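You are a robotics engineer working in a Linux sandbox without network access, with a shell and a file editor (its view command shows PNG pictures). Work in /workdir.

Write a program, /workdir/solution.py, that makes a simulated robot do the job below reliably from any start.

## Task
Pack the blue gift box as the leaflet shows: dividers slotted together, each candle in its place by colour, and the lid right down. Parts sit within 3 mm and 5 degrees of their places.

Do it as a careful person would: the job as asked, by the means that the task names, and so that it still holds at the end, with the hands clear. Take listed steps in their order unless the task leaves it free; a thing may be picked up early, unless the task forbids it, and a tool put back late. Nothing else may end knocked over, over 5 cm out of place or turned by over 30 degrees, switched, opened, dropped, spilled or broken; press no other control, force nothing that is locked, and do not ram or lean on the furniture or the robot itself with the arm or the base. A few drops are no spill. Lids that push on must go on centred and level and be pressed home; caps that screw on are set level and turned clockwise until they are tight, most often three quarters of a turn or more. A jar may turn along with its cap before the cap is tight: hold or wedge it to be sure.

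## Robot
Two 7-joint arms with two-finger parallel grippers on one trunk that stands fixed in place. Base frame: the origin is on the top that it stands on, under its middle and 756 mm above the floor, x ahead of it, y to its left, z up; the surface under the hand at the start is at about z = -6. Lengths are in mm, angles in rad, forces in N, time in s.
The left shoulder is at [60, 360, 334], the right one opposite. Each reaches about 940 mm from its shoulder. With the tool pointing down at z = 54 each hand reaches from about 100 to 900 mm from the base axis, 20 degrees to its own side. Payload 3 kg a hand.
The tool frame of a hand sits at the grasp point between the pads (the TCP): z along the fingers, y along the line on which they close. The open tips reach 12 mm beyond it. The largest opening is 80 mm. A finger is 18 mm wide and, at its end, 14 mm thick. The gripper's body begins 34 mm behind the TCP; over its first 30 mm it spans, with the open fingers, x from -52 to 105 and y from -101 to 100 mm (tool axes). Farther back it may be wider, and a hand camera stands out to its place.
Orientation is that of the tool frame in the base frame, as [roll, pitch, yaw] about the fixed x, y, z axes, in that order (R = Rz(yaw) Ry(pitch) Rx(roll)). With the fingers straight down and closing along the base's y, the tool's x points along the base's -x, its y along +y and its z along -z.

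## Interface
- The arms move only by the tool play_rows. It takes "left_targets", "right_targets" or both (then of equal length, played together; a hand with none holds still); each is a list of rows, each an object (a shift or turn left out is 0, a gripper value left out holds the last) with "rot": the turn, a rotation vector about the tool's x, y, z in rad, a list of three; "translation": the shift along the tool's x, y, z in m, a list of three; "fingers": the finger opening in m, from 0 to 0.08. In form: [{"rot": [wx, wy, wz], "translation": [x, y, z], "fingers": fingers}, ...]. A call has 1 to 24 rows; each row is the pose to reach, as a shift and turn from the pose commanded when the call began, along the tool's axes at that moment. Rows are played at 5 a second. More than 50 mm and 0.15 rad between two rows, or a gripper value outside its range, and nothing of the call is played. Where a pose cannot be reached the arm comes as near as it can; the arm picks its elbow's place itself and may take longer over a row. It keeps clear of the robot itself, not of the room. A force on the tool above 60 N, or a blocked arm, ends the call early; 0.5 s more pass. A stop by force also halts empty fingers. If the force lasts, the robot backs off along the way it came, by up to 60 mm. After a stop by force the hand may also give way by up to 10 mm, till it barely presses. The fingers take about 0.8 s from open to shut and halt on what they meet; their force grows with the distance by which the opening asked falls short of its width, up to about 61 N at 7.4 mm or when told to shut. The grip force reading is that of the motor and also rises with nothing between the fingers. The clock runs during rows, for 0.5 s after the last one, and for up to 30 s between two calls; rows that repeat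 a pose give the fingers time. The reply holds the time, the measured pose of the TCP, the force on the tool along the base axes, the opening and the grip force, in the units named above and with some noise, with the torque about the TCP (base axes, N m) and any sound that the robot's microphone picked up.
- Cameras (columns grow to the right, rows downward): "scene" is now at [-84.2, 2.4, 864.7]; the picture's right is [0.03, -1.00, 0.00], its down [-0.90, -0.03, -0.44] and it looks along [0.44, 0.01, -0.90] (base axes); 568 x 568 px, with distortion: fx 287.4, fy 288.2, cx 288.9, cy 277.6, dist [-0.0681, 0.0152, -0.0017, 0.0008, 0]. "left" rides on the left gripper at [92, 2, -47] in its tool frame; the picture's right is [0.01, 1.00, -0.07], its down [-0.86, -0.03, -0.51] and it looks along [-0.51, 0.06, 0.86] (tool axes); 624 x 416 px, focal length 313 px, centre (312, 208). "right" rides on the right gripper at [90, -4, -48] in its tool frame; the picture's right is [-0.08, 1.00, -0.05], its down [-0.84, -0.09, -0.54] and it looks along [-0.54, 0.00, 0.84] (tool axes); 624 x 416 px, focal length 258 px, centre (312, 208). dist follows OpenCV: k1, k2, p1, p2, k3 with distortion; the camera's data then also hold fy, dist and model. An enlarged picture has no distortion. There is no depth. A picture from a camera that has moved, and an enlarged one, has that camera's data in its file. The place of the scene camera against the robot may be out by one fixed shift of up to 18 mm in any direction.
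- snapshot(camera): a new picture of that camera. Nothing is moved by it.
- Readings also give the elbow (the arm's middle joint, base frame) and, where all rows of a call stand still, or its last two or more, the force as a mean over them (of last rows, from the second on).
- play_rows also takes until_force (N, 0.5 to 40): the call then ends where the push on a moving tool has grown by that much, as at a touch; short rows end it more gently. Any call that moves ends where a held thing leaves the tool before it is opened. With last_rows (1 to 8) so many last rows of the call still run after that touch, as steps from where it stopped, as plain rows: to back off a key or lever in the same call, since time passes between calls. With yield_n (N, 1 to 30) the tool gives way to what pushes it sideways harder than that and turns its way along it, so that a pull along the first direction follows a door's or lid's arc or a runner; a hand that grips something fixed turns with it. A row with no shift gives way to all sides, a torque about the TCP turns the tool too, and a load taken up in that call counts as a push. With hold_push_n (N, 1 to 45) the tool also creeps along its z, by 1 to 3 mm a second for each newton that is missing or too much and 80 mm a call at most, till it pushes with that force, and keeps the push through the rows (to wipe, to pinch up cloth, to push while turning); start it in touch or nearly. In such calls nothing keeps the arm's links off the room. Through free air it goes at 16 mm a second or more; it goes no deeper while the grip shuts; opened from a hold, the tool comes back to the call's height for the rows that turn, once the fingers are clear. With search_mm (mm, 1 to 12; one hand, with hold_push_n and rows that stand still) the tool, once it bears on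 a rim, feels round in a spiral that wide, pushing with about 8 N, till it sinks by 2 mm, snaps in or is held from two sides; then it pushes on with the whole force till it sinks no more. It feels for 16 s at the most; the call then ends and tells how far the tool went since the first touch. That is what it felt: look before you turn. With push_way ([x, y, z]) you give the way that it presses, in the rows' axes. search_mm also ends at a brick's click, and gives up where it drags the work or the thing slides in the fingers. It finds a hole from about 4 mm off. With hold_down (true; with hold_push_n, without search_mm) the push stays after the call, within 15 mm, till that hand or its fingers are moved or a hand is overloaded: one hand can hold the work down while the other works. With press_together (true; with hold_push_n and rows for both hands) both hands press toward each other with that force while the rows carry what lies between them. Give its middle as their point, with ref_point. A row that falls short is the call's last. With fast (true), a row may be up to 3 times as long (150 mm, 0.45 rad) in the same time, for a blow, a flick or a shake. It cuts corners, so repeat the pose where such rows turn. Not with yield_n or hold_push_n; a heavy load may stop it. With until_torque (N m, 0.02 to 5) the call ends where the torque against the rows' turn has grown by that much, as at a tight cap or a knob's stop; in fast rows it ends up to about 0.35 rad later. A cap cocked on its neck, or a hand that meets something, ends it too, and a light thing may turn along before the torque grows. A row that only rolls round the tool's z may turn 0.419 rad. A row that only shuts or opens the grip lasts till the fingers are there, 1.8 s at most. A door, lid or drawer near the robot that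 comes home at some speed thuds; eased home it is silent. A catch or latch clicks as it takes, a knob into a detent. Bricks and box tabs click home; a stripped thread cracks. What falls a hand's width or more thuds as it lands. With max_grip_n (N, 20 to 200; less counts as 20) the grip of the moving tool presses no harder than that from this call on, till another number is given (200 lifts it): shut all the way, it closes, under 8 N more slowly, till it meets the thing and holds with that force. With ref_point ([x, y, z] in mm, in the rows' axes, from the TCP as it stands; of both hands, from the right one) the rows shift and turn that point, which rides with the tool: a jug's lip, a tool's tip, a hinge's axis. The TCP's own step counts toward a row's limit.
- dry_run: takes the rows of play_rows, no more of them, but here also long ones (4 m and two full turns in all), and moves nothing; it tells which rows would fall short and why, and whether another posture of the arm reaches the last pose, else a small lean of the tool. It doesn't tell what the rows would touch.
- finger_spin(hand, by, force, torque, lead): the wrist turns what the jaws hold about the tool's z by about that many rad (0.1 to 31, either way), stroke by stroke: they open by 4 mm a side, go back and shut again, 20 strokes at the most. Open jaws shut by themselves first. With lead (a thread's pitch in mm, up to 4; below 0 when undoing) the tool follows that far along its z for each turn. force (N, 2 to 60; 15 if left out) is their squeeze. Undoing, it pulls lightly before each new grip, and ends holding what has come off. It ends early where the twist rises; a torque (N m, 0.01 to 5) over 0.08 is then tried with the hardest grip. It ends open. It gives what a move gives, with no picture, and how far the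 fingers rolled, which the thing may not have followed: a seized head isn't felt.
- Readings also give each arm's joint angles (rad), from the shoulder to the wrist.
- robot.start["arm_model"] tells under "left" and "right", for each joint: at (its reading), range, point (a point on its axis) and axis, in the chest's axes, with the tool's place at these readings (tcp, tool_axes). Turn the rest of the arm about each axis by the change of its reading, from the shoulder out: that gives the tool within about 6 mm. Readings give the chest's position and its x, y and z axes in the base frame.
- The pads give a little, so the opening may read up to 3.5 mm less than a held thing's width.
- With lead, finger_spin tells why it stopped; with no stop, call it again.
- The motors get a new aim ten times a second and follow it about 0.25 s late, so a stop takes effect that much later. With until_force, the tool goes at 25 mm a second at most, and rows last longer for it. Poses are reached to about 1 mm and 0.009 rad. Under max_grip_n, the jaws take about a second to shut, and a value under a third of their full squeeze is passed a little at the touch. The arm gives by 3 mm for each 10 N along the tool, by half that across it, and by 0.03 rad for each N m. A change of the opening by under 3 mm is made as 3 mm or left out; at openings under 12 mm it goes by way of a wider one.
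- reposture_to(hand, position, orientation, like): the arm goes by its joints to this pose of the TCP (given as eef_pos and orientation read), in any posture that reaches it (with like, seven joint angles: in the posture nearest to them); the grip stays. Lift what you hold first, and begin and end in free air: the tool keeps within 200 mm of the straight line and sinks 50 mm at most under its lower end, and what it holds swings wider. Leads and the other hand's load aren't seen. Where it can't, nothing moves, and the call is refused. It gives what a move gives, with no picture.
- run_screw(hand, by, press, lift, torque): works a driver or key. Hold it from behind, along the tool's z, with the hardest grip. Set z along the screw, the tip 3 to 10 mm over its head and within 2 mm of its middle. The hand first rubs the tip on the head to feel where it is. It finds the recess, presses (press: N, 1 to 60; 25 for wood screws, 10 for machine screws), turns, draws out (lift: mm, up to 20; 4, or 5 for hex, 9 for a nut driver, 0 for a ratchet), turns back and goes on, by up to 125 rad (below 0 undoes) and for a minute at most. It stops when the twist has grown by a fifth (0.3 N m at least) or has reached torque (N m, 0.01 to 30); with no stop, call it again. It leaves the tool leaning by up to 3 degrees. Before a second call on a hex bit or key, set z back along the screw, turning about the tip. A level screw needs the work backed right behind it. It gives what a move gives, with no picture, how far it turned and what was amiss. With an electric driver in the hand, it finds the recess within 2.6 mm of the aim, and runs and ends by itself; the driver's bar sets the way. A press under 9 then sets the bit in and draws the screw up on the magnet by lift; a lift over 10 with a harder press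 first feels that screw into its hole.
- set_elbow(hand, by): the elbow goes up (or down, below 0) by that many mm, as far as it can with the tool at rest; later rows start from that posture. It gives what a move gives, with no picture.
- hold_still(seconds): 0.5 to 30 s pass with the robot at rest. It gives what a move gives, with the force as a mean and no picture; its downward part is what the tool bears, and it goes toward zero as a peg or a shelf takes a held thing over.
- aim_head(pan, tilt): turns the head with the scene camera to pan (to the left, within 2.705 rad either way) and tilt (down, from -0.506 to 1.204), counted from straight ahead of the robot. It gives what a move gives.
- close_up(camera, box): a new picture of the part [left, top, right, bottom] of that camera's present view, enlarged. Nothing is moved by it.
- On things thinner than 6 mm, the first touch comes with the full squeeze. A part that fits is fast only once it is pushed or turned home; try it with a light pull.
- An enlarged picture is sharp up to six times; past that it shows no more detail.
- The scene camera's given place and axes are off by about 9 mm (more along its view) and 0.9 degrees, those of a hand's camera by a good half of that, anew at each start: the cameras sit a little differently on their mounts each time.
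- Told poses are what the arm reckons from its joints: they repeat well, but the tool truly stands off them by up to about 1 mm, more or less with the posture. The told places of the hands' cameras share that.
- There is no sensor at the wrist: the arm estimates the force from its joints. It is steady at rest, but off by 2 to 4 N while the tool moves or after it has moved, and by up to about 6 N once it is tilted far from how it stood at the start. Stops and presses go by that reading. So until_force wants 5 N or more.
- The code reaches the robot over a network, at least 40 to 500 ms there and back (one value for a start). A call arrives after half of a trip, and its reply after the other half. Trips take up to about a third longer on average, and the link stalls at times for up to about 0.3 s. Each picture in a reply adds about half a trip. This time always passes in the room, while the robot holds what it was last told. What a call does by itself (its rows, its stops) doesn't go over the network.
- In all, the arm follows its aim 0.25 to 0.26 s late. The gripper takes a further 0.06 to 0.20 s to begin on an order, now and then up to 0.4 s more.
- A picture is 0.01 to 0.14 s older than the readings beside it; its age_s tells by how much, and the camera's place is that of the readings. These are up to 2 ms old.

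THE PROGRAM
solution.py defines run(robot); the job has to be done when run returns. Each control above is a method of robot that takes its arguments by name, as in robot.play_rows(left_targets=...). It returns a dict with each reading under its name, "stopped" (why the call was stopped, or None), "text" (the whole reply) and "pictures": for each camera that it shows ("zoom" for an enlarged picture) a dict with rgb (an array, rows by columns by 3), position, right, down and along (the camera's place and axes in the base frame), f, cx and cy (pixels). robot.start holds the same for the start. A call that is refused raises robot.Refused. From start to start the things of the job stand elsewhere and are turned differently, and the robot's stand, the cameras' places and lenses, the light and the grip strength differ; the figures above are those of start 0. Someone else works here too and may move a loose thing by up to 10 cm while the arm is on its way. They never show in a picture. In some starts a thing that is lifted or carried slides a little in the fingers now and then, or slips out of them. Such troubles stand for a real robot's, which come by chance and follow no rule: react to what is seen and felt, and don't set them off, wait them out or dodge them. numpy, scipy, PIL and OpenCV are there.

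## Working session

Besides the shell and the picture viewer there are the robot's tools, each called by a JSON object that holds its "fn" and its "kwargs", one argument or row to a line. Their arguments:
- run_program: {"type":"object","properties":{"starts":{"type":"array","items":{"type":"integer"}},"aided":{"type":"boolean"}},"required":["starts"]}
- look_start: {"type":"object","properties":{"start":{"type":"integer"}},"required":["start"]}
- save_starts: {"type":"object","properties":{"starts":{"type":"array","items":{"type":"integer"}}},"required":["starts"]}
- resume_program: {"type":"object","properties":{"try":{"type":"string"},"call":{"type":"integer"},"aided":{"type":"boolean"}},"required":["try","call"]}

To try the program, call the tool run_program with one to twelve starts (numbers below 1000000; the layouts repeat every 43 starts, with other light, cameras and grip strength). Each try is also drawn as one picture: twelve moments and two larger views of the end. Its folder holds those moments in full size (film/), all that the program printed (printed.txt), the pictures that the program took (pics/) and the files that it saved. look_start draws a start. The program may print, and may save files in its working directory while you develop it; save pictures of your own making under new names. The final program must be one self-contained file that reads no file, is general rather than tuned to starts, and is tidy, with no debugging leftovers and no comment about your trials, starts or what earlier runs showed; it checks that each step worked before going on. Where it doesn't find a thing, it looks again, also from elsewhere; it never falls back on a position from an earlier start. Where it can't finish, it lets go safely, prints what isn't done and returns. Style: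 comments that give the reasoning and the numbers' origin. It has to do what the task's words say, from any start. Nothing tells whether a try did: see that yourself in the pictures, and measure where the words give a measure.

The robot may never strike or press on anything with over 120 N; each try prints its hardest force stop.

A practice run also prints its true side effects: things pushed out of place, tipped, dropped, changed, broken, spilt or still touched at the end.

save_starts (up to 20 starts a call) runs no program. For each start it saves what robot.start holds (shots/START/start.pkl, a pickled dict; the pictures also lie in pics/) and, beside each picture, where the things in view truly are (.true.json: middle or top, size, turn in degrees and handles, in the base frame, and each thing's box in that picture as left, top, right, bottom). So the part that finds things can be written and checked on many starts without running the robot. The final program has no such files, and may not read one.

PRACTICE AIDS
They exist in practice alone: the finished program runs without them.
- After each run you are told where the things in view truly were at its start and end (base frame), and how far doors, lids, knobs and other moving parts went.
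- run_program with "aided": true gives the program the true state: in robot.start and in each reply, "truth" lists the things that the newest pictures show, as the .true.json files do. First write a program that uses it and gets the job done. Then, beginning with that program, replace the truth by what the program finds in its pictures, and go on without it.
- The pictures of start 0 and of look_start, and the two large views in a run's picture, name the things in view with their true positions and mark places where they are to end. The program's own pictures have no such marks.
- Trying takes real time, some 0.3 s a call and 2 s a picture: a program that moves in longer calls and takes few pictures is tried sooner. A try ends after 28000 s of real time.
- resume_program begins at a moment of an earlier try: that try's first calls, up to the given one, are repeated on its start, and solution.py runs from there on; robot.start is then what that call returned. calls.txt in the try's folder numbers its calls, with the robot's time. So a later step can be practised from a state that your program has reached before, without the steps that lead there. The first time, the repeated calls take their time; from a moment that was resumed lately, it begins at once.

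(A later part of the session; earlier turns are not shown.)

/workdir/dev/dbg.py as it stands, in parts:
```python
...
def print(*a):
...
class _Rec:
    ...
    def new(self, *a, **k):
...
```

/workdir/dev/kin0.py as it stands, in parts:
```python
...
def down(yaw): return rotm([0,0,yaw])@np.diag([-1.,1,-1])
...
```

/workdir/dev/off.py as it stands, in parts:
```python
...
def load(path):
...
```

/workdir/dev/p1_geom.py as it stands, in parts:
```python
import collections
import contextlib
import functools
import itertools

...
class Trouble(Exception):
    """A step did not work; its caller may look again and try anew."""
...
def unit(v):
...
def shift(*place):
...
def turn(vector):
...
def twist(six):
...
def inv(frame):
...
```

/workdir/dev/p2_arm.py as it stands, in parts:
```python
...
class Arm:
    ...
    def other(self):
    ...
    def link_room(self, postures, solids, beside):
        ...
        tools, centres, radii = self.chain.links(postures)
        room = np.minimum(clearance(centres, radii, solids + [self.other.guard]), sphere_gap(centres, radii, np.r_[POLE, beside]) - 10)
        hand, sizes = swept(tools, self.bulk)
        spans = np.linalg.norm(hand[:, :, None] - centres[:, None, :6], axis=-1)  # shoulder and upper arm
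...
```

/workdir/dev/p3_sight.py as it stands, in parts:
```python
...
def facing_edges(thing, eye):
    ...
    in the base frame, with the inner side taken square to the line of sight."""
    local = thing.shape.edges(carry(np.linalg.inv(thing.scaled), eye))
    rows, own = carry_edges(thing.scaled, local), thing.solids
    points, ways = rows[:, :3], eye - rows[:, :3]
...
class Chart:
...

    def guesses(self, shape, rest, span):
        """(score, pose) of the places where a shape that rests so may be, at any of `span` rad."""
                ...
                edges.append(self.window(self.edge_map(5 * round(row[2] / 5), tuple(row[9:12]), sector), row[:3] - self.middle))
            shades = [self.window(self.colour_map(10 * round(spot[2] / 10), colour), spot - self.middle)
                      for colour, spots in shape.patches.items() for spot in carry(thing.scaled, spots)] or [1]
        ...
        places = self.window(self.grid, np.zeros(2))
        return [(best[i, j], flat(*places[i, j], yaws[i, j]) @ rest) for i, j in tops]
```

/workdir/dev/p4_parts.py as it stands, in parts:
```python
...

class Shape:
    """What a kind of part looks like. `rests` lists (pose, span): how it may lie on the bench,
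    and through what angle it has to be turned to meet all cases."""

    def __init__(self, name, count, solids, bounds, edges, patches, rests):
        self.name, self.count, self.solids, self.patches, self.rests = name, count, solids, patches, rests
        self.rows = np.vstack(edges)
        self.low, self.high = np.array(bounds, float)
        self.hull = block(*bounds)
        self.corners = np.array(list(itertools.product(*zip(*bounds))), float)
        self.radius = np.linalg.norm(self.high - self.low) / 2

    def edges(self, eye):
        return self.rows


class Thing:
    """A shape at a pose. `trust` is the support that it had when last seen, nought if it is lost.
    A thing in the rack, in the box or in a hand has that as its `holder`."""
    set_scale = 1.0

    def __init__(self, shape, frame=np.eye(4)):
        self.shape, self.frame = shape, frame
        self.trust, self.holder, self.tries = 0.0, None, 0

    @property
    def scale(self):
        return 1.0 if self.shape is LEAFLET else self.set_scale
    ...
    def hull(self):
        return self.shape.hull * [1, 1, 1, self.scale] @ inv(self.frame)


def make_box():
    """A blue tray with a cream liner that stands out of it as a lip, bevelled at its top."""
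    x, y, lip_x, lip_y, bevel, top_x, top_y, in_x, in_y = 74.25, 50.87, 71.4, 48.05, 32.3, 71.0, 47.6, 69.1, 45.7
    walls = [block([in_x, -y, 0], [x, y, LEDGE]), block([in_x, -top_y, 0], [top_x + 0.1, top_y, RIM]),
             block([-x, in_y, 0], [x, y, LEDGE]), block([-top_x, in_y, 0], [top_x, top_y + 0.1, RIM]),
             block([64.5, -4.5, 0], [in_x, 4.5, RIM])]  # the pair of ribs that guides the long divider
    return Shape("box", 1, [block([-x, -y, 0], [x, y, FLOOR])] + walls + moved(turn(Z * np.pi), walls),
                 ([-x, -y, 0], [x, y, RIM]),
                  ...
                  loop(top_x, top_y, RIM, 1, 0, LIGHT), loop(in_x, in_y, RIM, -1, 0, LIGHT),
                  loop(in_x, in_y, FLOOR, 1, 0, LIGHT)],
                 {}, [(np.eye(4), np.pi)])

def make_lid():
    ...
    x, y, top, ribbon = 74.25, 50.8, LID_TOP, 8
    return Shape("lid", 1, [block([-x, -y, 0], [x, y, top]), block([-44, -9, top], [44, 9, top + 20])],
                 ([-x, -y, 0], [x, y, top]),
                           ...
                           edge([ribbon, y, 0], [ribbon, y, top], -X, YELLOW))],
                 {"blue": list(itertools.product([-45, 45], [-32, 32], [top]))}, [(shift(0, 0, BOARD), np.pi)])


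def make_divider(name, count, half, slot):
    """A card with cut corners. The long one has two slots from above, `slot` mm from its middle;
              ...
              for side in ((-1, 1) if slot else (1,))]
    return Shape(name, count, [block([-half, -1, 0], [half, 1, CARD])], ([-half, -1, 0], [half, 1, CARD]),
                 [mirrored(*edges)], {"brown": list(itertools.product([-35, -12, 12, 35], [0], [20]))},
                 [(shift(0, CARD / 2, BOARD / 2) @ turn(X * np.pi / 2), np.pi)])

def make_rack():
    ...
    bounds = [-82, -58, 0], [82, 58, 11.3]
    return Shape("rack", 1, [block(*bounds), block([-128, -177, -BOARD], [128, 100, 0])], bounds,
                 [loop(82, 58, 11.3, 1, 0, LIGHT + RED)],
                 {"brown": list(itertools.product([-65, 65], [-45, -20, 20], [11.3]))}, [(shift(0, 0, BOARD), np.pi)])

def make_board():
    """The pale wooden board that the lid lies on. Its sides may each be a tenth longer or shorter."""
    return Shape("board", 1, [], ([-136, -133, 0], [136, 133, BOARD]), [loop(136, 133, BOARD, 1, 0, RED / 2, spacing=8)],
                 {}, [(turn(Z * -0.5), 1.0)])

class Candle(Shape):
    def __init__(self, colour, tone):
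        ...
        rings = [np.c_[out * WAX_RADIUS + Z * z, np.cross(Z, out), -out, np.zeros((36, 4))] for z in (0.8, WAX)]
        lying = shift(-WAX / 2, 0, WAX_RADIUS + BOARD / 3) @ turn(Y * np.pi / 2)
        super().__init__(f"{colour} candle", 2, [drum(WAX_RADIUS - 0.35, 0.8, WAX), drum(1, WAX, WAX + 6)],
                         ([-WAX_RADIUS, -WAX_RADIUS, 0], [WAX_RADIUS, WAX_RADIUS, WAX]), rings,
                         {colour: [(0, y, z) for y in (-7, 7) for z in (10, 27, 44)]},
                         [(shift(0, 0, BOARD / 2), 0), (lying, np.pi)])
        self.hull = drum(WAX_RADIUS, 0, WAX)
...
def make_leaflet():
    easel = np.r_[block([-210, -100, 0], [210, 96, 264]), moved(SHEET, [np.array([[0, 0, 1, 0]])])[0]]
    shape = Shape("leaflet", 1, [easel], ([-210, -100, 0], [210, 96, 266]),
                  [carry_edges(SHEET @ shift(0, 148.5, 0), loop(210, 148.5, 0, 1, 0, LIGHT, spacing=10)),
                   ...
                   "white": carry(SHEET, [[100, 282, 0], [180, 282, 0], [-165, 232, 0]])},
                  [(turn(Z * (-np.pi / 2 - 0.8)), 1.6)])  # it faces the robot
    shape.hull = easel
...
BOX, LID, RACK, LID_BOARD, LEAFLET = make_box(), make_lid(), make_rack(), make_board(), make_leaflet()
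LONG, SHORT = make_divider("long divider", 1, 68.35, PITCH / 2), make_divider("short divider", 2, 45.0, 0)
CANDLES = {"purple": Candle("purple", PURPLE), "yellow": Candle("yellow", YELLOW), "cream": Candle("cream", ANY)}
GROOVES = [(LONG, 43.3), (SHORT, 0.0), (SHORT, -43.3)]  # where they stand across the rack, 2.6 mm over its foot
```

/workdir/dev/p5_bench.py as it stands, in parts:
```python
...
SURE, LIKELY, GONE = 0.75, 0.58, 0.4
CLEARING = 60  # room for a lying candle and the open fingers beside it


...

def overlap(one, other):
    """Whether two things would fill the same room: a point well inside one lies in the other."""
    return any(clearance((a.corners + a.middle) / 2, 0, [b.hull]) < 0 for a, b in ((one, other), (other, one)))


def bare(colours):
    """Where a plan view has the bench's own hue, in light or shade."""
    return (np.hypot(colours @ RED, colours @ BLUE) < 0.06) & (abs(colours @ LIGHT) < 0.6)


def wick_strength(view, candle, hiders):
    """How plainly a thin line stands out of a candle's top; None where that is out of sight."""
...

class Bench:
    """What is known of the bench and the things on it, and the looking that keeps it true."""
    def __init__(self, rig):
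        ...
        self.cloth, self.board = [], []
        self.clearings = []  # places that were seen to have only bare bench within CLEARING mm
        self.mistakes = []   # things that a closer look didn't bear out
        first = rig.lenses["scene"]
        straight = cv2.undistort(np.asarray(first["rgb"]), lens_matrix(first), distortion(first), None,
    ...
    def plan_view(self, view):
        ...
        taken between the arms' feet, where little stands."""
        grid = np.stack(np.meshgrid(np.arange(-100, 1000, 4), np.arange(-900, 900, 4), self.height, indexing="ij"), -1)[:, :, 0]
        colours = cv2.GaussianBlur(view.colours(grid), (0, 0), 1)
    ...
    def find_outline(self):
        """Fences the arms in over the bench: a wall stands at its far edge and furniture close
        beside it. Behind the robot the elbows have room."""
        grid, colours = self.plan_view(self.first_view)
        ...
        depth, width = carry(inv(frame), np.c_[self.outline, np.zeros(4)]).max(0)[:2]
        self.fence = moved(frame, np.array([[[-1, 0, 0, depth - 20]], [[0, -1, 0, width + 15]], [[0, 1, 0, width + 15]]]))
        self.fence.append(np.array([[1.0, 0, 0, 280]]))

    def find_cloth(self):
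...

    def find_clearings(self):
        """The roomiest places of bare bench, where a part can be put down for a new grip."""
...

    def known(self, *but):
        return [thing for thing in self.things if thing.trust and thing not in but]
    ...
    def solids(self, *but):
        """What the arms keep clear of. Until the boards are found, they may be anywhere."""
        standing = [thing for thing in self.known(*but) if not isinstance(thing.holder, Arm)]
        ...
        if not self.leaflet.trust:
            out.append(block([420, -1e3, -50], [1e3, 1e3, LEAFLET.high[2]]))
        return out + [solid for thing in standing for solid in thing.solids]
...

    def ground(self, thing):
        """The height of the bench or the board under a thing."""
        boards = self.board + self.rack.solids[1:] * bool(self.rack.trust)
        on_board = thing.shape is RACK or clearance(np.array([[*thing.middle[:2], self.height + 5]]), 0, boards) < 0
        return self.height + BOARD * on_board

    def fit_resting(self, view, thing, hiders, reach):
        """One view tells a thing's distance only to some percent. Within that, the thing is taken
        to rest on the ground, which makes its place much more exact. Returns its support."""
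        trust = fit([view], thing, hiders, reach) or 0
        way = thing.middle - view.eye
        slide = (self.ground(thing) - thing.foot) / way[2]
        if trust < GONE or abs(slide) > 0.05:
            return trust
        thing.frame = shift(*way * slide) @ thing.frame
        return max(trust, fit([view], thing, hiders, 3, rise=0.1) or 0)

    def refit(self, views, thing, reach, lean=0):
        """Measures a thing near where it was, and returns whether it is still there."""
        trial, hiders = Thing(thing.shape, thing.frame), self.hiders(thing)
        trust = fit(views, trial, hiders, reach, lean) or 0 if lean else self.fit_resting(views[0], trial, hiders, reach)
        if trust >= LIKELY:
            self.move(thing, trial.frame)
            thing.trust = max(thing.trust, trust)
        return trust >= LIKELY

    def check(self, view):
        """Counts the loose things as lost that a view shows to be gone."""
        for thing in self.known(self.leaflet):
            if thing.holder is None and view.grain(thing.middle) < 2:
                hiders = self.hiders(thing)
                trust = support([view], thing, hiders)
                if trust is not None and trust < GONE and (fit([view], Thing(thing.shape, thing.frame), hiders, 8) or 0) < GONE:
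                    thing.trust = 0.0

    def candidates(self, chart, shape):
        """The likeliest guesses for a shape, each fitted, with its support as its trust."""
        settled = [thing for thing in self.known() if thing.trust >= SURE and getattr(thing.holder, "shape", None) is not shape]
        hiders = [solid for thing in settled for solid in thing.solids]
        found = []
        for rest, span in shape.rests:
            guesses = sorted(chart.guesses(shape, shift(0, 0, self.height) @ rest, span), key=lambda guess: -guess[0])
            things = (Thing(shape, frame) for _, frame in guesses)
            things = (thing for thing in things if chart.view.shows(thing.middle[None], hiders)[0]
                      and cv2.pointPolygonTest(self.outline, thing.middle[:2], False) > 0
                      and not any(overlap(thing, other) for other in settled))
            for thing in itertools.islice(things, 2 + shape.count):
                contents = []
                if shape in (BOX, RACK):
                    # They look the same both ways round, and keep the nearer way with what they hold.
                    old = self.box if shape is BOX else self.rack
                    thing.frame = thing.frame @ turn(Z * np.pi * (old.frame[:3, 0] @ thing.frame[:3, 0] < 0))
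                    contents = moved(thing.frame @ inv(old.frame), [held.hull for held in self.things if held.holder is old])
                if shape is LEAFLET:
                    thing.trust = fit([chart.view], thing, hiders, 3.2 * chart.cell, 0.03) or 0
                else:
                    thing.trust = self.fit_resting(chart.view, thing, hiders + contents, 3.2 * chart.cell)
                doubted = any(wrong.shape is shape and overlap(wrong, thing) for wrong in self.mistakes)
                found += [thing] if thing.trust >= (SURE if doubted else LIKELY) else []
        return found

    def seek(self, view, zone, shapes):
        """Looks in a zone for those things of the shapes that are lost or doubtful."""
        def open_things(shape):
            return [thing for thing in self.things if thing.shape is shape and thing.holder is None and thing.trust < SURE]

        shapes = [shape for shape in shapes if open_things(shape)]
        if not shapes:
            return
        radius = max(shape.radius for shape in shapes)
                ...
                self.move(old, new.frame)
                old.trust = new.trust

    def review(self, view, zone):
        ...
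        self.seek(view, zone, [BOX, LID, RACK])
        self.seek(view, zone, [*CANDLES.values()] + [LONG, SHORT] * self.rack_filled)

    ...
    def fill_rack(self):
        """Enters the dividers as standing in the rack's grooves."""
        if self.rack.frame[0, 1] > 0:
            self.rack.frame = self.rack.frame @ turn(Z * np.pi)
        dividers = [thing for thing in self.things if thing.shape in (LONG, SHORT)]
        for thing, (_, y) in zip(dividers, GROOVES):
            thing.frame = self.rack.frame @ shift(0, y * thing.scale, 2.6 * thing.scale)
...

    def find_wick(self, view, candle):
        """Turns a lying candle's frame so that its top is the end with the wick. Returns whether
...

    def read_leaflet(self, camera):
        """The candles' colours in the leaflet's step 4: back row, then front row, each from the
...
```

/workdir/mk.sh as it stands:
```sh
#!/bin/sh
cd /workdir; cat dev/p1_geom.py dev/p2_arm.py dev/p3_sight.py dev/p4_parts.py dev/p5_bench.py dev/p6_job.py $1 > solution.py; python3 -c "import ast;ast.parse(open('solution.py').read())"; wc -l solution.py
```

```bash
cd /workdir && cat > dev/t12.py <<'EOF'
exec(open('/workdir/dev/off.py').read())
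for f in ('p5_bench','p6_job'): exec(open(f'/workdir/dev/{f}.py').read())
for s in range(31):
    class R: start=pickle.load(open(f'/workdir/shots/{s}/start.pkl','rb'))
    b=Packer(R).bench; r=cv2.minAreaRect(b.outline)
    print(s,np.round(r[0]),np.round(sorted(r[1])),round((r[2]+45)%90-45,1),'near-left corner',b.outline[np.argmax(b.outline@[-1,1])].round(), 'start',np.round(R.start['left_elbow']),np.round(R.start['left_eef_pos']))
EOF
python3 dev/t12.py; grep -h "miss" runs/01[89]_*/log.txt | awk '{gsub(/[\[\]]/," "); d=sqrt($2*$2+$3*$3); if (d>1.5 || $4>1 || $4<-1.2) print}' ; grep -h "miss" runs/01[89]_*/log.txt | wc -l
```

```text
0 [333.  19.] [ 810. 1222.] 5.5 near-left corner [-129.  588.] start [167. 329. 641.] [602. 193. 295.]
1 [381. -28.] [ 828. 1239.] 2.1 near-left corner [-55. 576.] start [149. 337. 647.] [579. 217. 279.]
2 [368.   3.] [ 831. 1241.] 4.9 near-left corner [-99. 586.] start [146. 332. 648.] [554. 193. 249.]
3 [386.  10.] [ 806. 1206.] 3.5 near-left corner [-53. 587.] start [166. 330. 642.] [610. 193. 324.]
4 [334.  50.] [ 828. 1243.] -1.8 near-left corner [-60. 685.] start [ 34. 354. 660.] [478. 260. 309.]
5 [350. -30.] [ 814. 1225.] -6.3 near-left corner [ 13. 623.] start [120. 363. 655.] [548. 389. 252.]
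6 [302.  67.] [ 806. 1223.] -0.4 near-left corner [-97. 681.] start [102. 365. 658.] [517. 430. 240.]
7 [300.  -5.] [ 804. 1200.] 1.9 near-left corner [-122.  581.] start [103. 363. 658.] [544. 393. 282.]
8 [287. 163.] [ 787. 1223.] -5.3 near-left corner [-49. 808.] start [-35. 334. 645.] [396. 411. 261.]
9 [332. 114.] [ 787. 1180.] -2.1 near-left corner [-40. 718.] start [ 42. 353. 660.] [485. 468. 321.]
10 [316.  18.] [ 816. 1228.] 0.0 near-left corner [-92. 632.] start [ 33. 350. 659.] [471. 479. 316.]
11 [384. -61.] [ 841. 1231.] 6.5 near-left corner [-104.  504.] start [123. 329. 653.] [543. 134. 331.]
12 [337.  98.] [ 794. 1196.] 2.0 near-left corner [-81. 682.] start [158. 307. 641.] [550. 102. 266.]
13 [360.  -6.] [ 841. 1256.] -2.1 near-left corner [-38. 637.] start [ 83. 352. 660.] [544. 317. 333.]
14 [370. -71.] [ 796. 1203.] 2.5 near-left corner [-53. 513.] start [-123.  369.  604.] [338. 302. 390.]
15 [328.  14.] [ 808. 1212.] 0.0 near-left corner [-76. 620.] start [ 46. 340. 660.] [478. 237. 288.]
16 [365.  66.] [ 847. 1262.] -6.6 near-left corner [ 18. 741.] start [ 65. 362. 661.] [500. 448. 287.]
17 [337.  40.] [ 844. 1260.] -4.0 near-left corner [-40. 698.] start [-43. 356. 644.] [426. 364. 341.]
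18 [352.  27.] [ 816. 1225.] 5.5 near-left corner [-113.  597.] start [ 80. 361. 660.] [537. 356. 321.]
19 [353. -25.] [ 809. 1216.] 2.8 near-left corner [-80. 563.] start [153. 317. 644.] [556. 119. 283.]
20 [348.  93.] [ 805. 1210.] 2.8 near-left corner [-83. 677.] start [105. 357. 657.] [524. 330. 240.]
21 [314. -31.] [ 817. 1245.] 3.6 near-left corner [-133.  565.] start [ 50. 356. 660.] [486. 463. 298.]
22 [319.  58.] [ 825. 1236.] 4.1 near-left corner [-136.  645.] start [157. 340. 645.] [614. 237. 343.]
23 [331. -87.] [ 822. 1240.] 4.7 near-left corner [-130.  498.] start [ 44. 359. 660.] [488. 337. 289.]
24 [355.  39.] [ 805. 1212.] 6.1 near-left corner [-110.  598.] start [ 99. 360. 658.] [553. 349. 309.]
25 [368.  -8.] [ 804. 1209.] 3.4 near-left corner [-69. 571.] start [153. 354. 647.] [600. 327. 284.]
26 [354.  55.] [ 815. 1224.] 6.5 near-left corner [-120.  617.] start [218. 317. 616.] [652. 190. 264.]
27 [353. -11.] [ 799. 1216.] 2.4 near-left corner [-72. 580.] start [131. 352. 653.] [564. 302. 265.]
28 [334. -57.] [ 808. 1212.] 4.3 near-left corner [-113.  517.] start [110. 363. 657.] [546. 392. 268.]
29 [340.  92.] [ 820. 1225.] -1.6 near-left corner [-52. 716.] start [ 19. 341. 658.] [444. 532. 342.]
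30 [349.  -4.] [ 797. 1196.] -4.0 near-left corner [ -6. 620.] start [ -4. 350. 654.] [449. 406. 311.]
miss  -0.4 -0.7  1.1  1.   0.1  0.4 
miss  -1.4  1.  -0.7  0.3 -0.2  0.  
miss   1.7  0.7 -0.5 -0.  -0.8 -0.3 
miss  -0.2  0.3  1.3  0.3 -0.4  0.7 
miss  -1.7 -0.5 -1.  -0.4  0.2  0.  
miss  -0.1 -1.6  0.6 -0.7  0.2  0.3 
miss   0.6  0.1 -2.7  0.1  0.3  0.  
miss   2.1  0.8 -0.7  0.6 -0.4  0.  
miss   1.6  0.4 -0.1 -0.4  0.1 -0.1 
miss  -1.   0.8  1.5  0.5  0.1  0.4 
miss   2.4 -0.3 -0.6 -0.8  0.  -0.  
65
```

```bash
cd /workdir && python3 dev/rec.py 019_start13 323 330 | cut -c1-330; ls runs/019_start13 | tr '\n' ' ' | tail -c 600; python3 mont.py m.png 2 1 runs/019_start13/r324.jpg runs/019_start13/r325.jpg runs/019_start13/r336.jpg runs/019_start13/r337.jpg
```

```text
323 play_rows left (4, {'translation': [8.5, -0.97, 23.53], 'rot': [0.0, 0.03, -0.0]}) {} -> [354.7  74.   81.9] F [-0.3 -1.4  0.1] gap 39.5 q [ 0.41  0.28  0.38  2.44 -0.35  0.81 -3.27] None
324 close_up left
325 close_up right
326 play_rows left (1, {'translation': [-2.69, -0.49, -4.82], 'rot': [0.0, -0.0, -0.0]}) {} -> [355.1  75.3  87.9] F [ 0.3 -2.3 -2.1] gap 39.5 q [ 0.41  0.26  0.39  2.44 -0.35  0.83 -3.27] None
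327 play_rows left (3, {'translation': [2.91, 0.06, 7.45], 'rot': [0.0, 0.0, 0.0]}) {} -> [355.   75.2  79.6] F [-0.4 -1.8 -1.1] gap 39.5 q [ 0.41  0.28  0.38  2.44 -0.36  0.81 -3.26] None
328 play_rows left (17, {'translation': [11.73, 0.26, 30.07], 'rot': [0.0, 0.0, 0.0]}) {'until_force': 8} -> [355.7  74.8  53.4] F [-1.8 -1.7 -2.5] gap 39.5 q [ 0.42  0.36  0.36  2.42 -0.41  0.77 -3.22] stopped in row 17 (left hand): the force on the tool changed by as much as was asked; the 
329 play_rows left (11, {'translation': [-30.17, -0.43, -76.86], 'rot': [0.0, 0.0, 0.0]}) {} -> [354.8  76.1 137.1] F [ 0.9 -2.7 -4. ] gap 39.5 q [ 0.38  0.13  0.44  2.45 -0.25  0.94 -3.35] None
330 reposture_to left [354.  74. 136.] {} -> [354.2  73.8 136.1] F [ 0.1 -2.  -1.6] gap 39.5 q [ 0.58  0.07  0.1   2.54  0.44  0.79 -2.46] None
0.jpg r146.jpg r149.jpg r157.jpg r158.jpg r160.jpg r161.jpg r169.jpg r170.jpg r176.jpg r179.jpg r187.jpg r188.jpg r190.jpg r191.jpg r199.jpg r200.jpg r204.jpg r207.jpg r215.jpg r216.jpg r218.jpg r219.jpg r227.jpg r228.jpg r236.jpg r240.jpg r243.jpg r253.jpg r254.jpg r256.jpg r257.jpg r267.jpg r268.jpg r272.jpg r275.jpg r285.jpg r286.jpg r288.jpg r289.jpg r297.jpg r298.jpg r305.jpg r308.jpg r321.jpg r322.jpg r324.jpg r325.jpg r333.jpg r334.jpg r336.jpg r337.jpg r345.jpg r346.jpg r348.jpg r349.jpg r359.jpg r360.jpg r362.jpg r363.jpg r373.jpg r374.jpg r376.jpg r377.jpg rec.pkl sol.py solution.py 
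```

View /workdir/m.png

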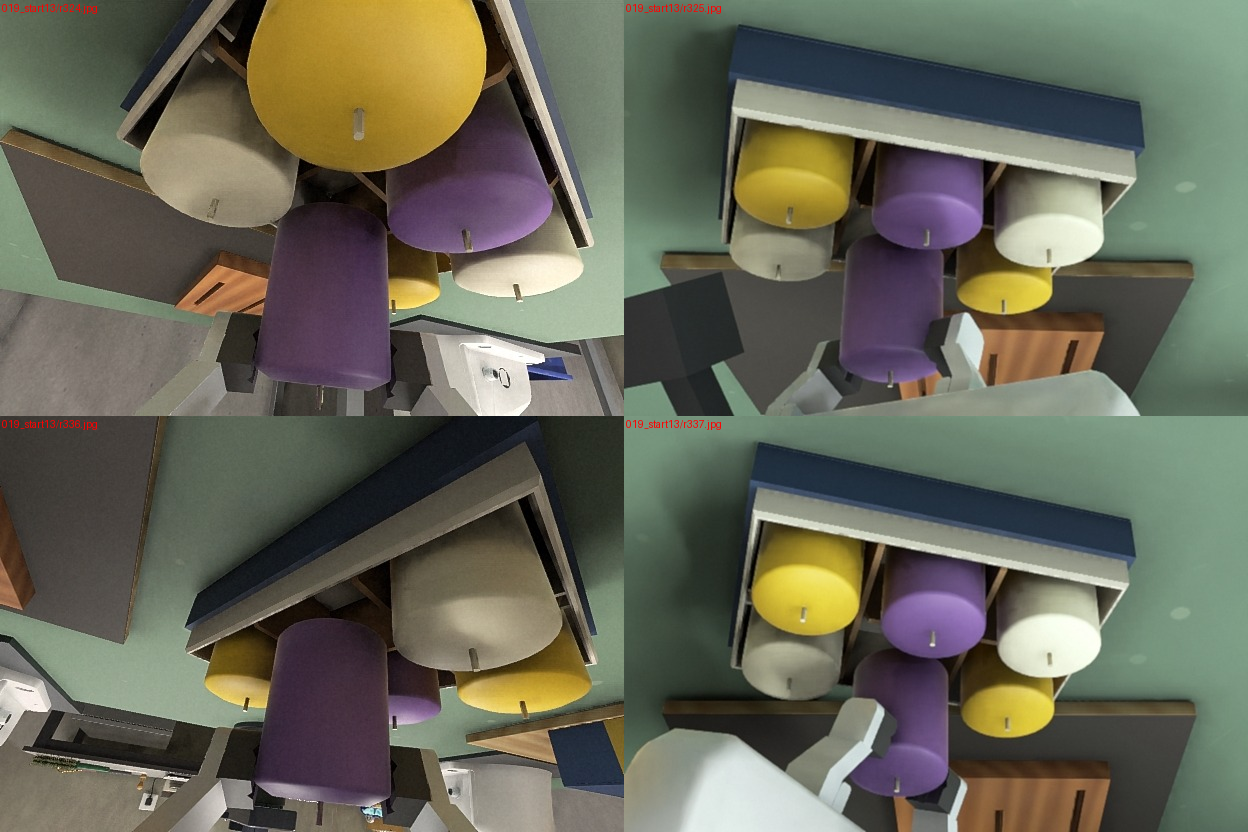

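```bash
cd /workdir && mkdir -p dev/old/v3 && cp dev/p*.py dev/dbg.py dev/old/v3/ && cat > dev/ed.py <<'EOF'
def sub(f, *pairs):
    p='/workdir/dev/'+f+'.py'; s=open(p).read()
    for a,b in zip(pairs[::2],pairs[1::2]):
        assert s.count(a)==1,(f,s.count(a),a[:80])
        s=s.replace(a,b)
    open(p,'w').write(s)
def cut(f,a,b,new):
    p='/workdir/dev/'+f+'.py'; s=open(p).read()
    assert s.count(a)==1,(f,s.count(a),a)
    i=s.index(a); j=s.index(b,i+1) if b else len(s)
    open(p,'w').write(s[:i]+new+s[j:])
EOF
cat > /tmp/e1.py <<'EOF'
import sys; sys.path.insert(0,'/workdir/dev')
from ed import *
sub('p3_sight',
'''    local = thing.shape.edges(carry(np.linalg.inv(thing.scaled), eye))
''','''    local = thing.edges(eye)
''')
cut('p3_sight','    def guesses(self','            shades = [','''    def guesses(self, shape, level, tip, turns):
        """(score, pose) of the places where a shape may be that is tipped over by an angle, has
        its foot at a level and is turned by any angle between the two `turns`."""
        rest, best, yaws = shift(0, 0, level) @ shape.tipped(tip), 0, 0
        turns = np.arange(*turns, min(0.27, 2 * self.cell / shape.radius))
        for yaw in turns[:1] if isinstance(shape, Candle) and not tip else turns:
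            thing = Thing(shape, flat(*self.middle, yaw) @ rest)
            rows = facing_edges(thing, self.view.eye)[1]
            # Steep edges, and those at the foot of a small thing, change with its place in the zone.
            rows = rows[(abs(rows[:, 5]) < 0.6) & ((rows[:, 2] > thing.middle[2] - 12) | (shape is LEAFLET))]
            edges = []
            for row in rows[::1 + len(rows) // 60]:
                sector = round(np.arctan2(row[7], row[6]) * 8 / np.pi) % (16 if row[9:12].any() else 8)
                edges.append(self.window(self.edge_map(5 * round(row[2] / 5), tuple(row[9:12]), sector), row[:3] - self.middle))
''')
sub('p3_sight','''        return [(best[i, j], flat(*places[i, j], yaws[i, j]) @ rest) for i, j in tops]
''','''        return [(best[i, j], flat(*places[i, j], yaws[i, j]) @ rest) for i, j in tops]

    def things(self, shape, level, tips, turns):
        """The guesses for several tips, the likeliest first."""
        guesses = [guess for tip in tips for guess in self.guesses(shape, level, tip, turns)]
        return [Thing(shape, frame) for _, frame in sorted(guesses, key=lambda guess: -guess[0])]
''')

cut('p4_parts','class Shape:','class Thing:','''class Shape:
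    """What a kind of thing looks like. It is sought with its foot `level` mm over the bench,
    tipped over by one of the `tips` and turned by any angle between the two `turns`. Its `marks`
    are thin lines that tell its top from its foot."""

    def __init__(self, name, solids, bounds, edges, patches, count=1, level=0, tips=(0,), turns=(0, np.pi), marks=()):
        self.name, self.solids, self.rows, self.patches = name, solids, np.vstack(edges), patches
        self.count, self.level, self.tips, self.turns, self.marks = count, level, tips, turns, marks
        self.low, self.high = np.array(bounds, float)
        self.hull = block(*bounds)
        self.corners = np.array(list(itertools.product(*zip(*bounds))), float)
        self.radius = np.linalg.norm(self.high - self.low) / 2

    def edges(self, eye):
        return self.rows

    def tipped(self, angle):
        """Its pose when tipped over sideways, with its lowest point and its middle at the origin."""
        corners = carry(turn(X * angle), self.corners)
        return shift(*-corners.mean(0)[:2], -corners[:, 2].min()) @ turn(X * angle)

    def upended(self):
        """The move that swaps its top and its foot."""
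        return shift(0, 0, self.high[2] * Thing.set_scale) @ turn(X * np.pi)


''')
sub('p4_parts','''        self.trust, self.holder, self.tries = 0.0, None, 0
''','''        self.trust, self.holder = 0.0, None
        self.lodged = False  # whether its height was measured, so that it need not rest on the ground
''',
'''        return self.shape.hull * [1, 1, 1, self.scale] @ inv(self.frame)
''','''        return self.shape.hull * [1, 1, 1, self.scale] @ inv(self.frame)

    def edges(self, eye):
        """Its edges in its own frame. A loose divider may lie on wood, so any step counts there."""
        rows = self.shape.edges(carry(np.linalg.inv(self.scaled), eye))
        return rows * ([1] * 9 + [0] * 3 + [1]) if self.shape in DIVIDERS and not self.holder else rows
''',
'Shape("box", 1, [','Shape("box", [','''loop(in_x, in_y, FLOOR, 1, 0, LIGHT)],
                 {}, [(np.eye(4), np.pi)])''','''loop(in_x, in_y, FLOOR, 1, 0, LIGHT)], {})''',
'Shape("lid", 1, [','Shape("lid", [','[(shift(0, 0, BOARD), np.pi)])\n\n\ndef make_divider','level=BOARD)\n\n\ndef make_divider',
'Shape(name, count, [','Shape(name, [',
'''                 [(shift(0, CARD / 2, BOARD / 2) @ turn(X * np.pi / 2), np.pi)])''',
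'''                 count, BOARD, (0, np.pi / 2),
                 marks=[np.linspace([x, y, low + 2], [x, y, high - 2], 5) for x in {slot, -slot} for y in (1, -1)])''',
'Shape("rack", 1, [','Shape("rack", [','[11.3]))}, [(shift(0, 0, BOARD), np.pi)])','[11.3]))}, level=BOARD)',
'Shape("board", 1, [','Shape("board", [','''spacing=8)],
                 {}, [(turn(Z * -0.5), 1.0)])''','spacing=8)], {})',
'''        lying = shift(-WAX / 2, 0, WAX_RADIUS + BOARD / 3) @ turn(Y * np.pi / 2)
''','','candle", 2, [drum','candle", [drum',
'''[(shift(0, 0, BOARD / 2), 0), (lying, np.pi)])''','''2, BOARD / 2, (0, np.pi / 2), marks=[np.outer(WAX + np.arange(2.5, 6.6), Z)])''',
'Shape("leaflet", 1, [','Shape("leaflet", [','[(turn(Z * (-np.pi / 2 - 0.8)), 1.6)])','turns=(-np.pi / 2 - 0.8, -np.pi / 2 + 0.8))',
'LONG, SHORT = make_divider','DIVIDERS = LONG, SHORT = make_divider',
'GROOVES = [(LONG, 43.3), (SHORT, 0.0), (SHORT, -43.3)]  # where they stand across the rack, 2.6 mm over its foot',
'GROOVES = 43.3, 0.0, -43.3  # where the long divider and the two short ones stand across the rack')

cut('p5_bench','def overlap(','def bare(','''def overlap(one, other):
    """Whether two things would fill the same room: a point well inside one is within 3 mm of the
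    other. The small parts may lie in the box and in the rack."""
    pairs = (one, other), (other, one)
    if any(a.shape in (BOX, RACK) and b.shape.marks for a, b in pairs):
        return False
    return any(clearance((a.corners + a.middle) / 2, 0, [b.hull]) < 3 for a, b in pairs)


''')
cut('p5_bench','def wick_strength(','class Bench:','''def mark_strengths(view, part, hiders):
    """How plainly each of a part's marks that is in sight shows as a line under 3 mm wide."""
    for mark in part.shape.marks:
        mark = carry(part.scaled, mark)
        if view.shows(mark, [part.hull, *hiders]).all():
            across = unit(np.cross(mark[-1] - mark[0], view.eye - mark[0]))
            profile = view.colours(mark[:, None] + np.outer(np.linspace(-4, 4, 33), across)).mean(0)
            left, middle, right = profile[:-16], profile[8:-8], profile[16:]
            yield (np.minimum(strength(middle - left, ANY), strength(middle - right, ANY))
                   - strength(left - right, ANY) / 2).max()


''')
sub('p5_bench','CLEARING = 60  # room for a lying candle and the open fingers beside it\n','',
'''        self.clearings = []  # places that were seen to have only bare bench within CLEARING mm
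        self.mistakes = []   # things that a closer look didn't bear out
''','''        self.mistakes = []  # finds that a closer look didn't bear out
        self.hints = []     # finds that were too weak to go by
''',
'''        """Fences the arms in over the bench: a wall stands at its far edge and furniture close
        beside it. Behind the robot the elbows have room."""''',
'''        """Fences the arms in round the bench. A wall stands at its far edge, and tall shelves
        stand against its left end from 90 mm ahead of its near edge backward."""''',
'np.arange(-100, 1000, 4)','np.arange(-140, 1000, 4)',
'''        self.fence = moved(frame, np.array([[[-1, 0, 0, depth - 20]], [[0, -1, 0, width + 15]], [[0, 1, 0, width + 15]]]))
        self.fence.append(np.array([[1.0, 0, 0, 280]]))
''','''        walls = np.array([[-1, 0, 0, depth - 20], [1, 0, 0, depth + 300], [0, -1, 0, width + 250], [0, 1, 0, width + 250]])
        self.fence = moved(frame, [*walls[:, None], block([-1e3, width - 25, -1e3], [115 - depth, 2e3, 2e3])])
''',
'''            out.append(block([420, -1e3, -50], [1e3, 1e3, LEAFLET.high[2]]))''',
'''            out.append(np.r_[self.fence[0] - [0, 0, 0, 240], [[0, 0, 1, -LEAFLET.high[2]]]])''',
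'''Until the boards are found, they may be anywhere."""''','''Until they are found, the boards may be anywhere, and
        the leaflet anywhere along the wall."""''',
'''        dividers = [thing for thing in self.things if thing.shape in (LONG, SHORT)]
        for thing, (_, y) in zip(dividers, GROOVES):''','''        for thing, y in zip([thing for thing in self.things if thing.shape in DIVIDERS], GROOVES):''',
'''as standing in the rack's grooves."""''','''as standing in the rack's grooves, 2.6 mm over its foot."""''',
'[LONG, SHORT] * self.rack_filled','[*DIVIDERS] * self.rack_filled',
'''                old.trust = new.trust
''','''                old.trust, old.lodged = new.trust, False
''')
cut('p5_bench','    def find_clearings(','    def known(','''    def clearings(self, part):
        """The roomiest places of bare bench, where a part can be put down."""
        zone = np.array([[60, -480], [600, 480]])
        view = self.look("scene", list(itertools.product(*zone.T, [self.height])))
        grid, colours = self.plan_view(view)
        free = ndimage.binary_closing(bare(colours)) & ((grid[..., :2] > zone[0]) & (grid[..., :2] < zone[1])).all(-1)
        free &= clearance(grid[:, :, None] + 8 * Z, 0, self.solids()[1:]) > 0
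        room, places = 4 * ndimage.distance_transform_edt(free), []
        while room.max() > part.shape.radius and len(places) < 4:
            places.append(grid[np.unravel_index(room.argmax(), room.shape)])
            room[np.linalg.norm(grid - places[-1], axis=-1) < 100] = 0
        return places

''')
cut('p5_bench','    def ground(','    def check(','''    def ground(self, thing):
        """The height of what a thing rests on: the bench, a board or the rack."""
        if thing.lodged:
            return thing.foot
        rack, board = ([solid] * bool(self.rack.trust) for solid in self.rack.solids)
        spot = np.array([[*thing.middle[:2], self.height + BOARD / 2]])
        if thing.shape.marks and clearance(spot + BOARD * Z, 0, rack) < 0:
            return self.rack.corners[:, 2].max()
        return self.height + BOARD * (thing.shape is RACK or clearance(spot, 0, self.board + board) < 0)

    def fit_resting(self, view, thing, hiders, reach):
        """One view tells a thing's distance only to some percent. Within that, the thing is taken
        to rest on the ground, which makes its place much more exact. Returns its support."""
        lodging = self.ground(thing)
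        trust = fit([view], thing, hiders, reach) or 0
        way = thing.middle - view.eye
        slide = ((lodging if thing.lodged else self.ground(thing)) - thing.foot) / way[2]
        if trust < GONE or abs(slide) > 0.05:
            return trust
        thing.frame = shift(*way * slide) @ thing.frame
        return max(trust, fit([view], thing, hiders, 3, rise=0.1) or 0)

    def refit(self, view, thing, reach):
        """Measures a thing near where it was, and returns whether it is still there."""
        trial = copy.copy(thing)
        trust = self.fit_resting(view, trial, self.hiders(thing), reach)
        if trust >= LIKELY:
            self.move(thing, trial.frame)
            thing.trust = max(thing.trust, trust)
        return trust >= LIKELY

    def locate(self, views, part):
        """Finds a part near its last place from views from several sides, however it lies or
        leans. It is lost if it isn't there."""
        shape, hiders, best = part.shape, self.hiders(part), Thing(part.shape)

        def is_free(thing):
            return not any(overlap(thing, other) for other in self.known(part, self.box, self.leaflet) if shape is not LID)

        def guesses():
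            yield views[0], Thing(shape, part.frame)
            for level, view in itertools.product((BOARD, RIM), views):
                chart = Chart(view, around(part.middle, 60), 2.5, 1.1 * shape.radius)
                things = chart.things(shape, self.height + level, np.linspace(0, np.pi / 2, 5), (0, 2 * np.pi))
                yield from zip([view] * 3, filter(is_free, things))

        for view, thing in guesses():
            fit([view], thing, hiders, 6, 0.1)
            thing.trust = fit(views, thing, hiders, 8, 0.2) or 0
            if thing.trust > best.trust and is_free(thing):
                best = thing
            if best.trust >= SURE:
                break
        if best.trust < LIKELY:
            return self.lose(part)
        part.frame, part.trust, part.lodged = best.frame, best.trust, True

    def find_top(self, views, part):
        """Turns a part's frame over if its marks are at the other end. Returns whether the views
        tell: a mark has a strength of 0.1 or more, a plain place hardly any."""
        other_way, hiders = Thing(part.shape, part.frame @ part.shape.upended()), self.hiders(part)
        top, foot = (np.mean([found for view in views for found in mark_strengths(view, way, hiders)] or [FAINTEST])
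                     for way in (part, other_way))
        print("marks", top, foot)
        if foot > top:
            part.frame = other_way.frame
        return abs(top - foot) > FAINTEST / 2

    def measure(self, views, part, guesses, pivot, spread):
        """Measures the box and a part together, so that what the cameras' poses err by drops out.
        The part is sought round each guess in turn, from which it may have moved about the pivot
        by `spread`, until one fits well in all views. Returns its support."""
        box, results = self.box, []
        box_frame = shift(0, 0, self.height - box.foot) @ box.frame
        cameras = [(view, view.frame) for view in views[1:]]
        for guess in guesses:
            def setter(x, guess=guess):
                self.move(box, box_frame @ flat(*x[:4]))
                part.frame = pivot @ twist(x[4:10]) @ inv(pivot) @ guess
                for (view, frame), six in zip(cameras, x[10:].reshape(-1, 6)):
                    view.frame = about(box_frame[:3, 3], twist(six)) @ frame

            x = adjust(list(itertools.product(views, (box, part))), setter,
                       [5, 5, 1, 0.05] + spread + ([1.5] * 3 + [0.004] * 3) * len(cameras), 5, self.hiders)
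            trusts = [trust for view in views if (trust := support([view], part, self.hiders(part))) is not None] or [0]
            results.append((np.mean(trusts), functools.partial(setter, x)))
            if min(trusts) > LIKELY:
                break
        trust, restore = max(results, key=lambda result: result[0])
        restore()
        box_trust = support(views, box, self.hiders(box))
        if box_trust is not None and box_trust < (GONE + LIKELY) / 2:
            box.trust = 0.0
            raise Trouble("the box isn't where it was")
        return trust

''')
cut('p5_bench','    def candidates(','    def seek(','''    def candidates(self, chart, shape):
        """The likeliest guesses for a shape, each fitted, with its support as its trust."""
        view, reach = chart.view, 3.2 * chart.cell
        settled = [thing for thing in self.known() if thing.trust >= SURE and getattr(thing.holder, "shape", None) is not shape]
        hiders = [solid for thing in settled for solid in thing.solids]

        def grounded(thing):
            way = thing.middle - view.eye
            return Thing(shape, shift(*way * (self.ground(thing) - thing.foot) / way[2]) @ thing.frame)

        def possible(thing):
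            return (cv2.pointPolygonTest(self.outline, thing.middle[:2], False) > 0
                    and view.shows(thing.middle[None] + Z, hiders)[0] and not any(overlap(thing, other) for other in settled))

        for tip in shape.tips:
            things = map(grounded, chart.things(shape, self.height + shape.level, [tip], shape.turns))
            for thing in itertools.islice(filter(possible, things), 2 + shape.count):
                contents = []
                if shape in (BOX, RACK):
                    # They look the same both ways round, and keep the nearer way with what they hold.
                    old = self.box if shape is BOX else self.rack
                    thing.frame = thing.frame @ turn(Z * np.pi * (old.frame[:3, 0] @ thing.frame[:3, 0] < 0))
                    contents = moved(thing.frame @ inv(old.frame), [held.hull for held in self.things if held.holder is old])
                if shape is LEAFLET:
                    thing.trust = fit([view], thing, hiders, reach, 0.03) or 0
                else:
                    thing.trust = self.fit_resting(view, thing, hiders + contents, reach)
                doubted = any(wrong.shape is shape and overlap(wrong, thing) for wrong in self.mistakes)
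                if thing.trust >= (SURE if doubted else LIKELY):
                    yield thing
                elif thing.trust > GONE / 2:
                    self.hints.append(thing)

''')
cut('p5_bench','    def find_wick(','    def read_leaflet(','')
sub('p1_geom','import contextlib\n','import contextlib\nimport copy\n')
sub('p2_arm','''        room = np.minimum(clearance(centres, radii, solids + [self.other.guard]), sphere_gap(centres, radii, np.r_[POLE, beside]) - 10)
''','''        room = np.minimum(clearance(centres[:, 3:], radii[3:], solids + [self.other.guard]),  # the shoulder stays put
                          sphere_gap(centres, radii, np.r_[POLE, beside]) - 10)
''')
EOF
python3 /tmp/e1.py; grep -n "wick\|rests" dev/p[1-5]*.py
```

```text
dev/p4_parts.py:12:WAX_RADIUS, WAX = 19.5, 48.3           # a candle's radius and its height without the wick
dev/p5_bench.py:185:        """The height of what a thing rests on: the bench, a board or the rack."""
```

```bash
cd /workdir && for r in 018_start2 018_start3 019_start4 019_start7 019_start11 019_start15 019_start17; do echo == $r; n=$(grep " lower " runs/$r/log.txt runs/$r/printed.txt 2>/dev/null | tail -1 | sed 's/.*#\([0-9]*\) t.*/\1/'); python3 dev/rec.py $r $((n-2)) $((n+1)) | sed 's/ q \[.*\] / /; s/.rot.: \[[^]]*\]//' | cut -c1-200; grep -h miss runs/$r/log.txt runs/$r/printed.txt 2>/dev/null| tail -1; done
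```

```text
== 018_start2
333 play_rows right (3, {'translation': [-0.02, -0.01, 8.0], }) {} -> [381.1   9.8  93.4] F [ 0.7  0.5 -0.7] gap 16.9 None
334 play_rows right (11, {'translation': [-0.06, -0.03, 21.2], }) {'until_force': 8} -> [381.2  10.2  76.3] F [1.  1.  0.9] gap 16.9 stopped in row 11 (right hand): the force on the tool changed by as
335 play_rows right (5, {'translation': [-0.02, 0.03, 9.2], }) {'until_force': 25} -> [381.6  10.3  75.7] F [-2.3 -1.4 18.9] gap 16.9 None
336 play_rows right (2, {'fingers': 23.95}) {} -> [381.8  10.1  75.8] F [0.5 0.5 0. ] gap 24.0 None
miss [ 0.1 -0.2  0.1  0.1  0.1  0.2]
== 018_start3
324 play_rows right (3, {'translation': [-0.03, -0.03, 8.0], }) {} -> [414.5  15.9  87.8] F [-2.7 -0.4  1.8] gap 16.8 None
325 play_rows right (11, {'translation': [-0.09, -0.08, 21.72], }) {'until_force': 8} -> [415.1  15.9  70.4] F [-0.6 -1.2  1.5] gap 16.8 stopped in row 11 (right hand): the force on the tool changed b
326 play_rows right (5, {'translation': [-0.05, -0.01, 9.42], }) {'until_force': 25} -> [415.2  16.4  69.9] F [-3.7 -6.5 21.8] gap 16.8 None
327 play_rows right (2, {'fingers': 24.09}) {} -> [415.1  16.4  70.1] F [ 0.6  0.1 -0.1] gap 23.8 None
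miss [ 0.2 -0.1  0.6  0.   0.2 -0.1]
== 019_start4
365 play_rows right (3, {'translation': [0.05, 0.05, 8.0], }) {} -> [318.5  85.9  89.5] F [ 0.4  0.7 -0.6] gap 16.3 None
366 play_rows right (7, {'translation': [0.08, 0.08, 12.88], }) {'until_force': 8} -> [318.5  86.5  76.6] F [ 0.6 -0.1 -0.7] gap 16.3 None
367 play_rows right (8, {'translation': [0.07, 0.07, 11.5], }) {} -> [319.1  87.3  73.1] F [-2.1 -3.2 14.7] gap 16.3 None
368 play_rows right (2, {'fingers': 23.72}) {} -> [319.2  87.4  73.1] F [ 0.1 -0.2 -1.4] gap 23.5 None
miss [-0.8 -0.2  0.7  0.1  0.  -0.3]
== 019_start7
435 play_rows right (3, {'translation': [1.6, -0.07, 7.84], }) {} -> [229.3 -53.5  91. ] F [ 0.5 -1.9  1.6] gap 17.3 None
436 play_rows right (7, {'translation': [2.57, -0.12, 12.56], }) {'until_force': 8} -> [229.1 -53.7  77.6] F [ 1.8 -1.3  0.9] gap 17.3 None
437 play_rows right (8, {'translation': [2.3, -0.1, 11.27], }) {} -> [229.5 -53.5  73.6] F [ 1.2 -6.5 23.2] gap 17.3 None
438 play_rows right (2, {'fingers': 24.31}) {} -> [229.6 -53.3  74. ] F [ 0.  -0.8  3.8] gap 24.3 None
miss [ 0.5  0.  -0.   0.3 -0.4  0.1]
== 019_start11
342 play_rows right (3, {'translation': [-0.02, 0.04, 8.0], }) {} -> [430.6 -74.   96. ] F [0.  0.1 0.4] gap 17.5 None
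343 play_rows right (7, {'translation': [-0.03, 0.07, 13.6], }) {'until_force': 8} -> [430.3 -74.2  82.3] F [0.1 1.8 0.4] gap 17.5 None
344 play_rows right (8, {'translation': [-0.02, 0.06, 11.5], }) {} -> [431.  -74.2  76.9] F [-3.7 -0.6 16.1] gap 17.6 None
345 play_rows right (2, {'fingers': 24.36}) {} -> [431.2 -74.1  77. ] F [0.8 0.7 0.6] gap 24.5 None
miss [-0.6  0.4  0.5  0.2 -0.  -0.1]
== 019_start15
365 play_rows right (3, {'translation': [-0.04, 0.0, 8.0], }) {} -> [385.1   9.9  87.2] F [-0.2 -0.3  1.1] gap 16.1 None
366 play_rows right (7, {'translation': [-0.07, 0.0, 12.55], }) {'until_force': 8} -> [385.3   9.6  74.9] F [ 0.  -0.3  0.4] gap 16.1 None
367 play_rows right (8, {'translation': [-0.06, 0.0, 11.5], }) {} -> [385.5   9.8  70.5] F [-4.4 -4.4 17.6] gap 16.1 None
368 play_rows right (2, {'fingers': 23.35}) {} -> [385.5   9.9  70.8] F [-0.9  0.6 -0.2] gap 22.9 None
miss [ 0.2 -0.5  0.4  0.1  0.   0.2]
== 019_start17
379 play_rows left (3, {'translation': [-0.04, 0.0, 8.0], }) {} -> [401.9  43.4  93.7] F [-0.8  1.4  0.8] gap 16.9 None
380 play_rows left (7, {'translation': [-0.07, 0.01, 13.44], }) {'until_force': 8} -> [401.9  43.4  79.9] F [-0.5  1.   0.4] gap 16.9 None
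381 play_rows left (8, {'translation': [-0.06, 0.0, 11.5], }) {} -> [403.5  42.1  76.3] F [-3.   2.5 17.1] gap 16.9 None
382 play_rows left (2, {'fingers': 24.19}) {} -> [403.5  41.9  76.6] F [-1.   0.8  0.2] gap 23.9 None
miss [ 0.5 -0.4  0.4 -0.3  0.1  0.1]
```

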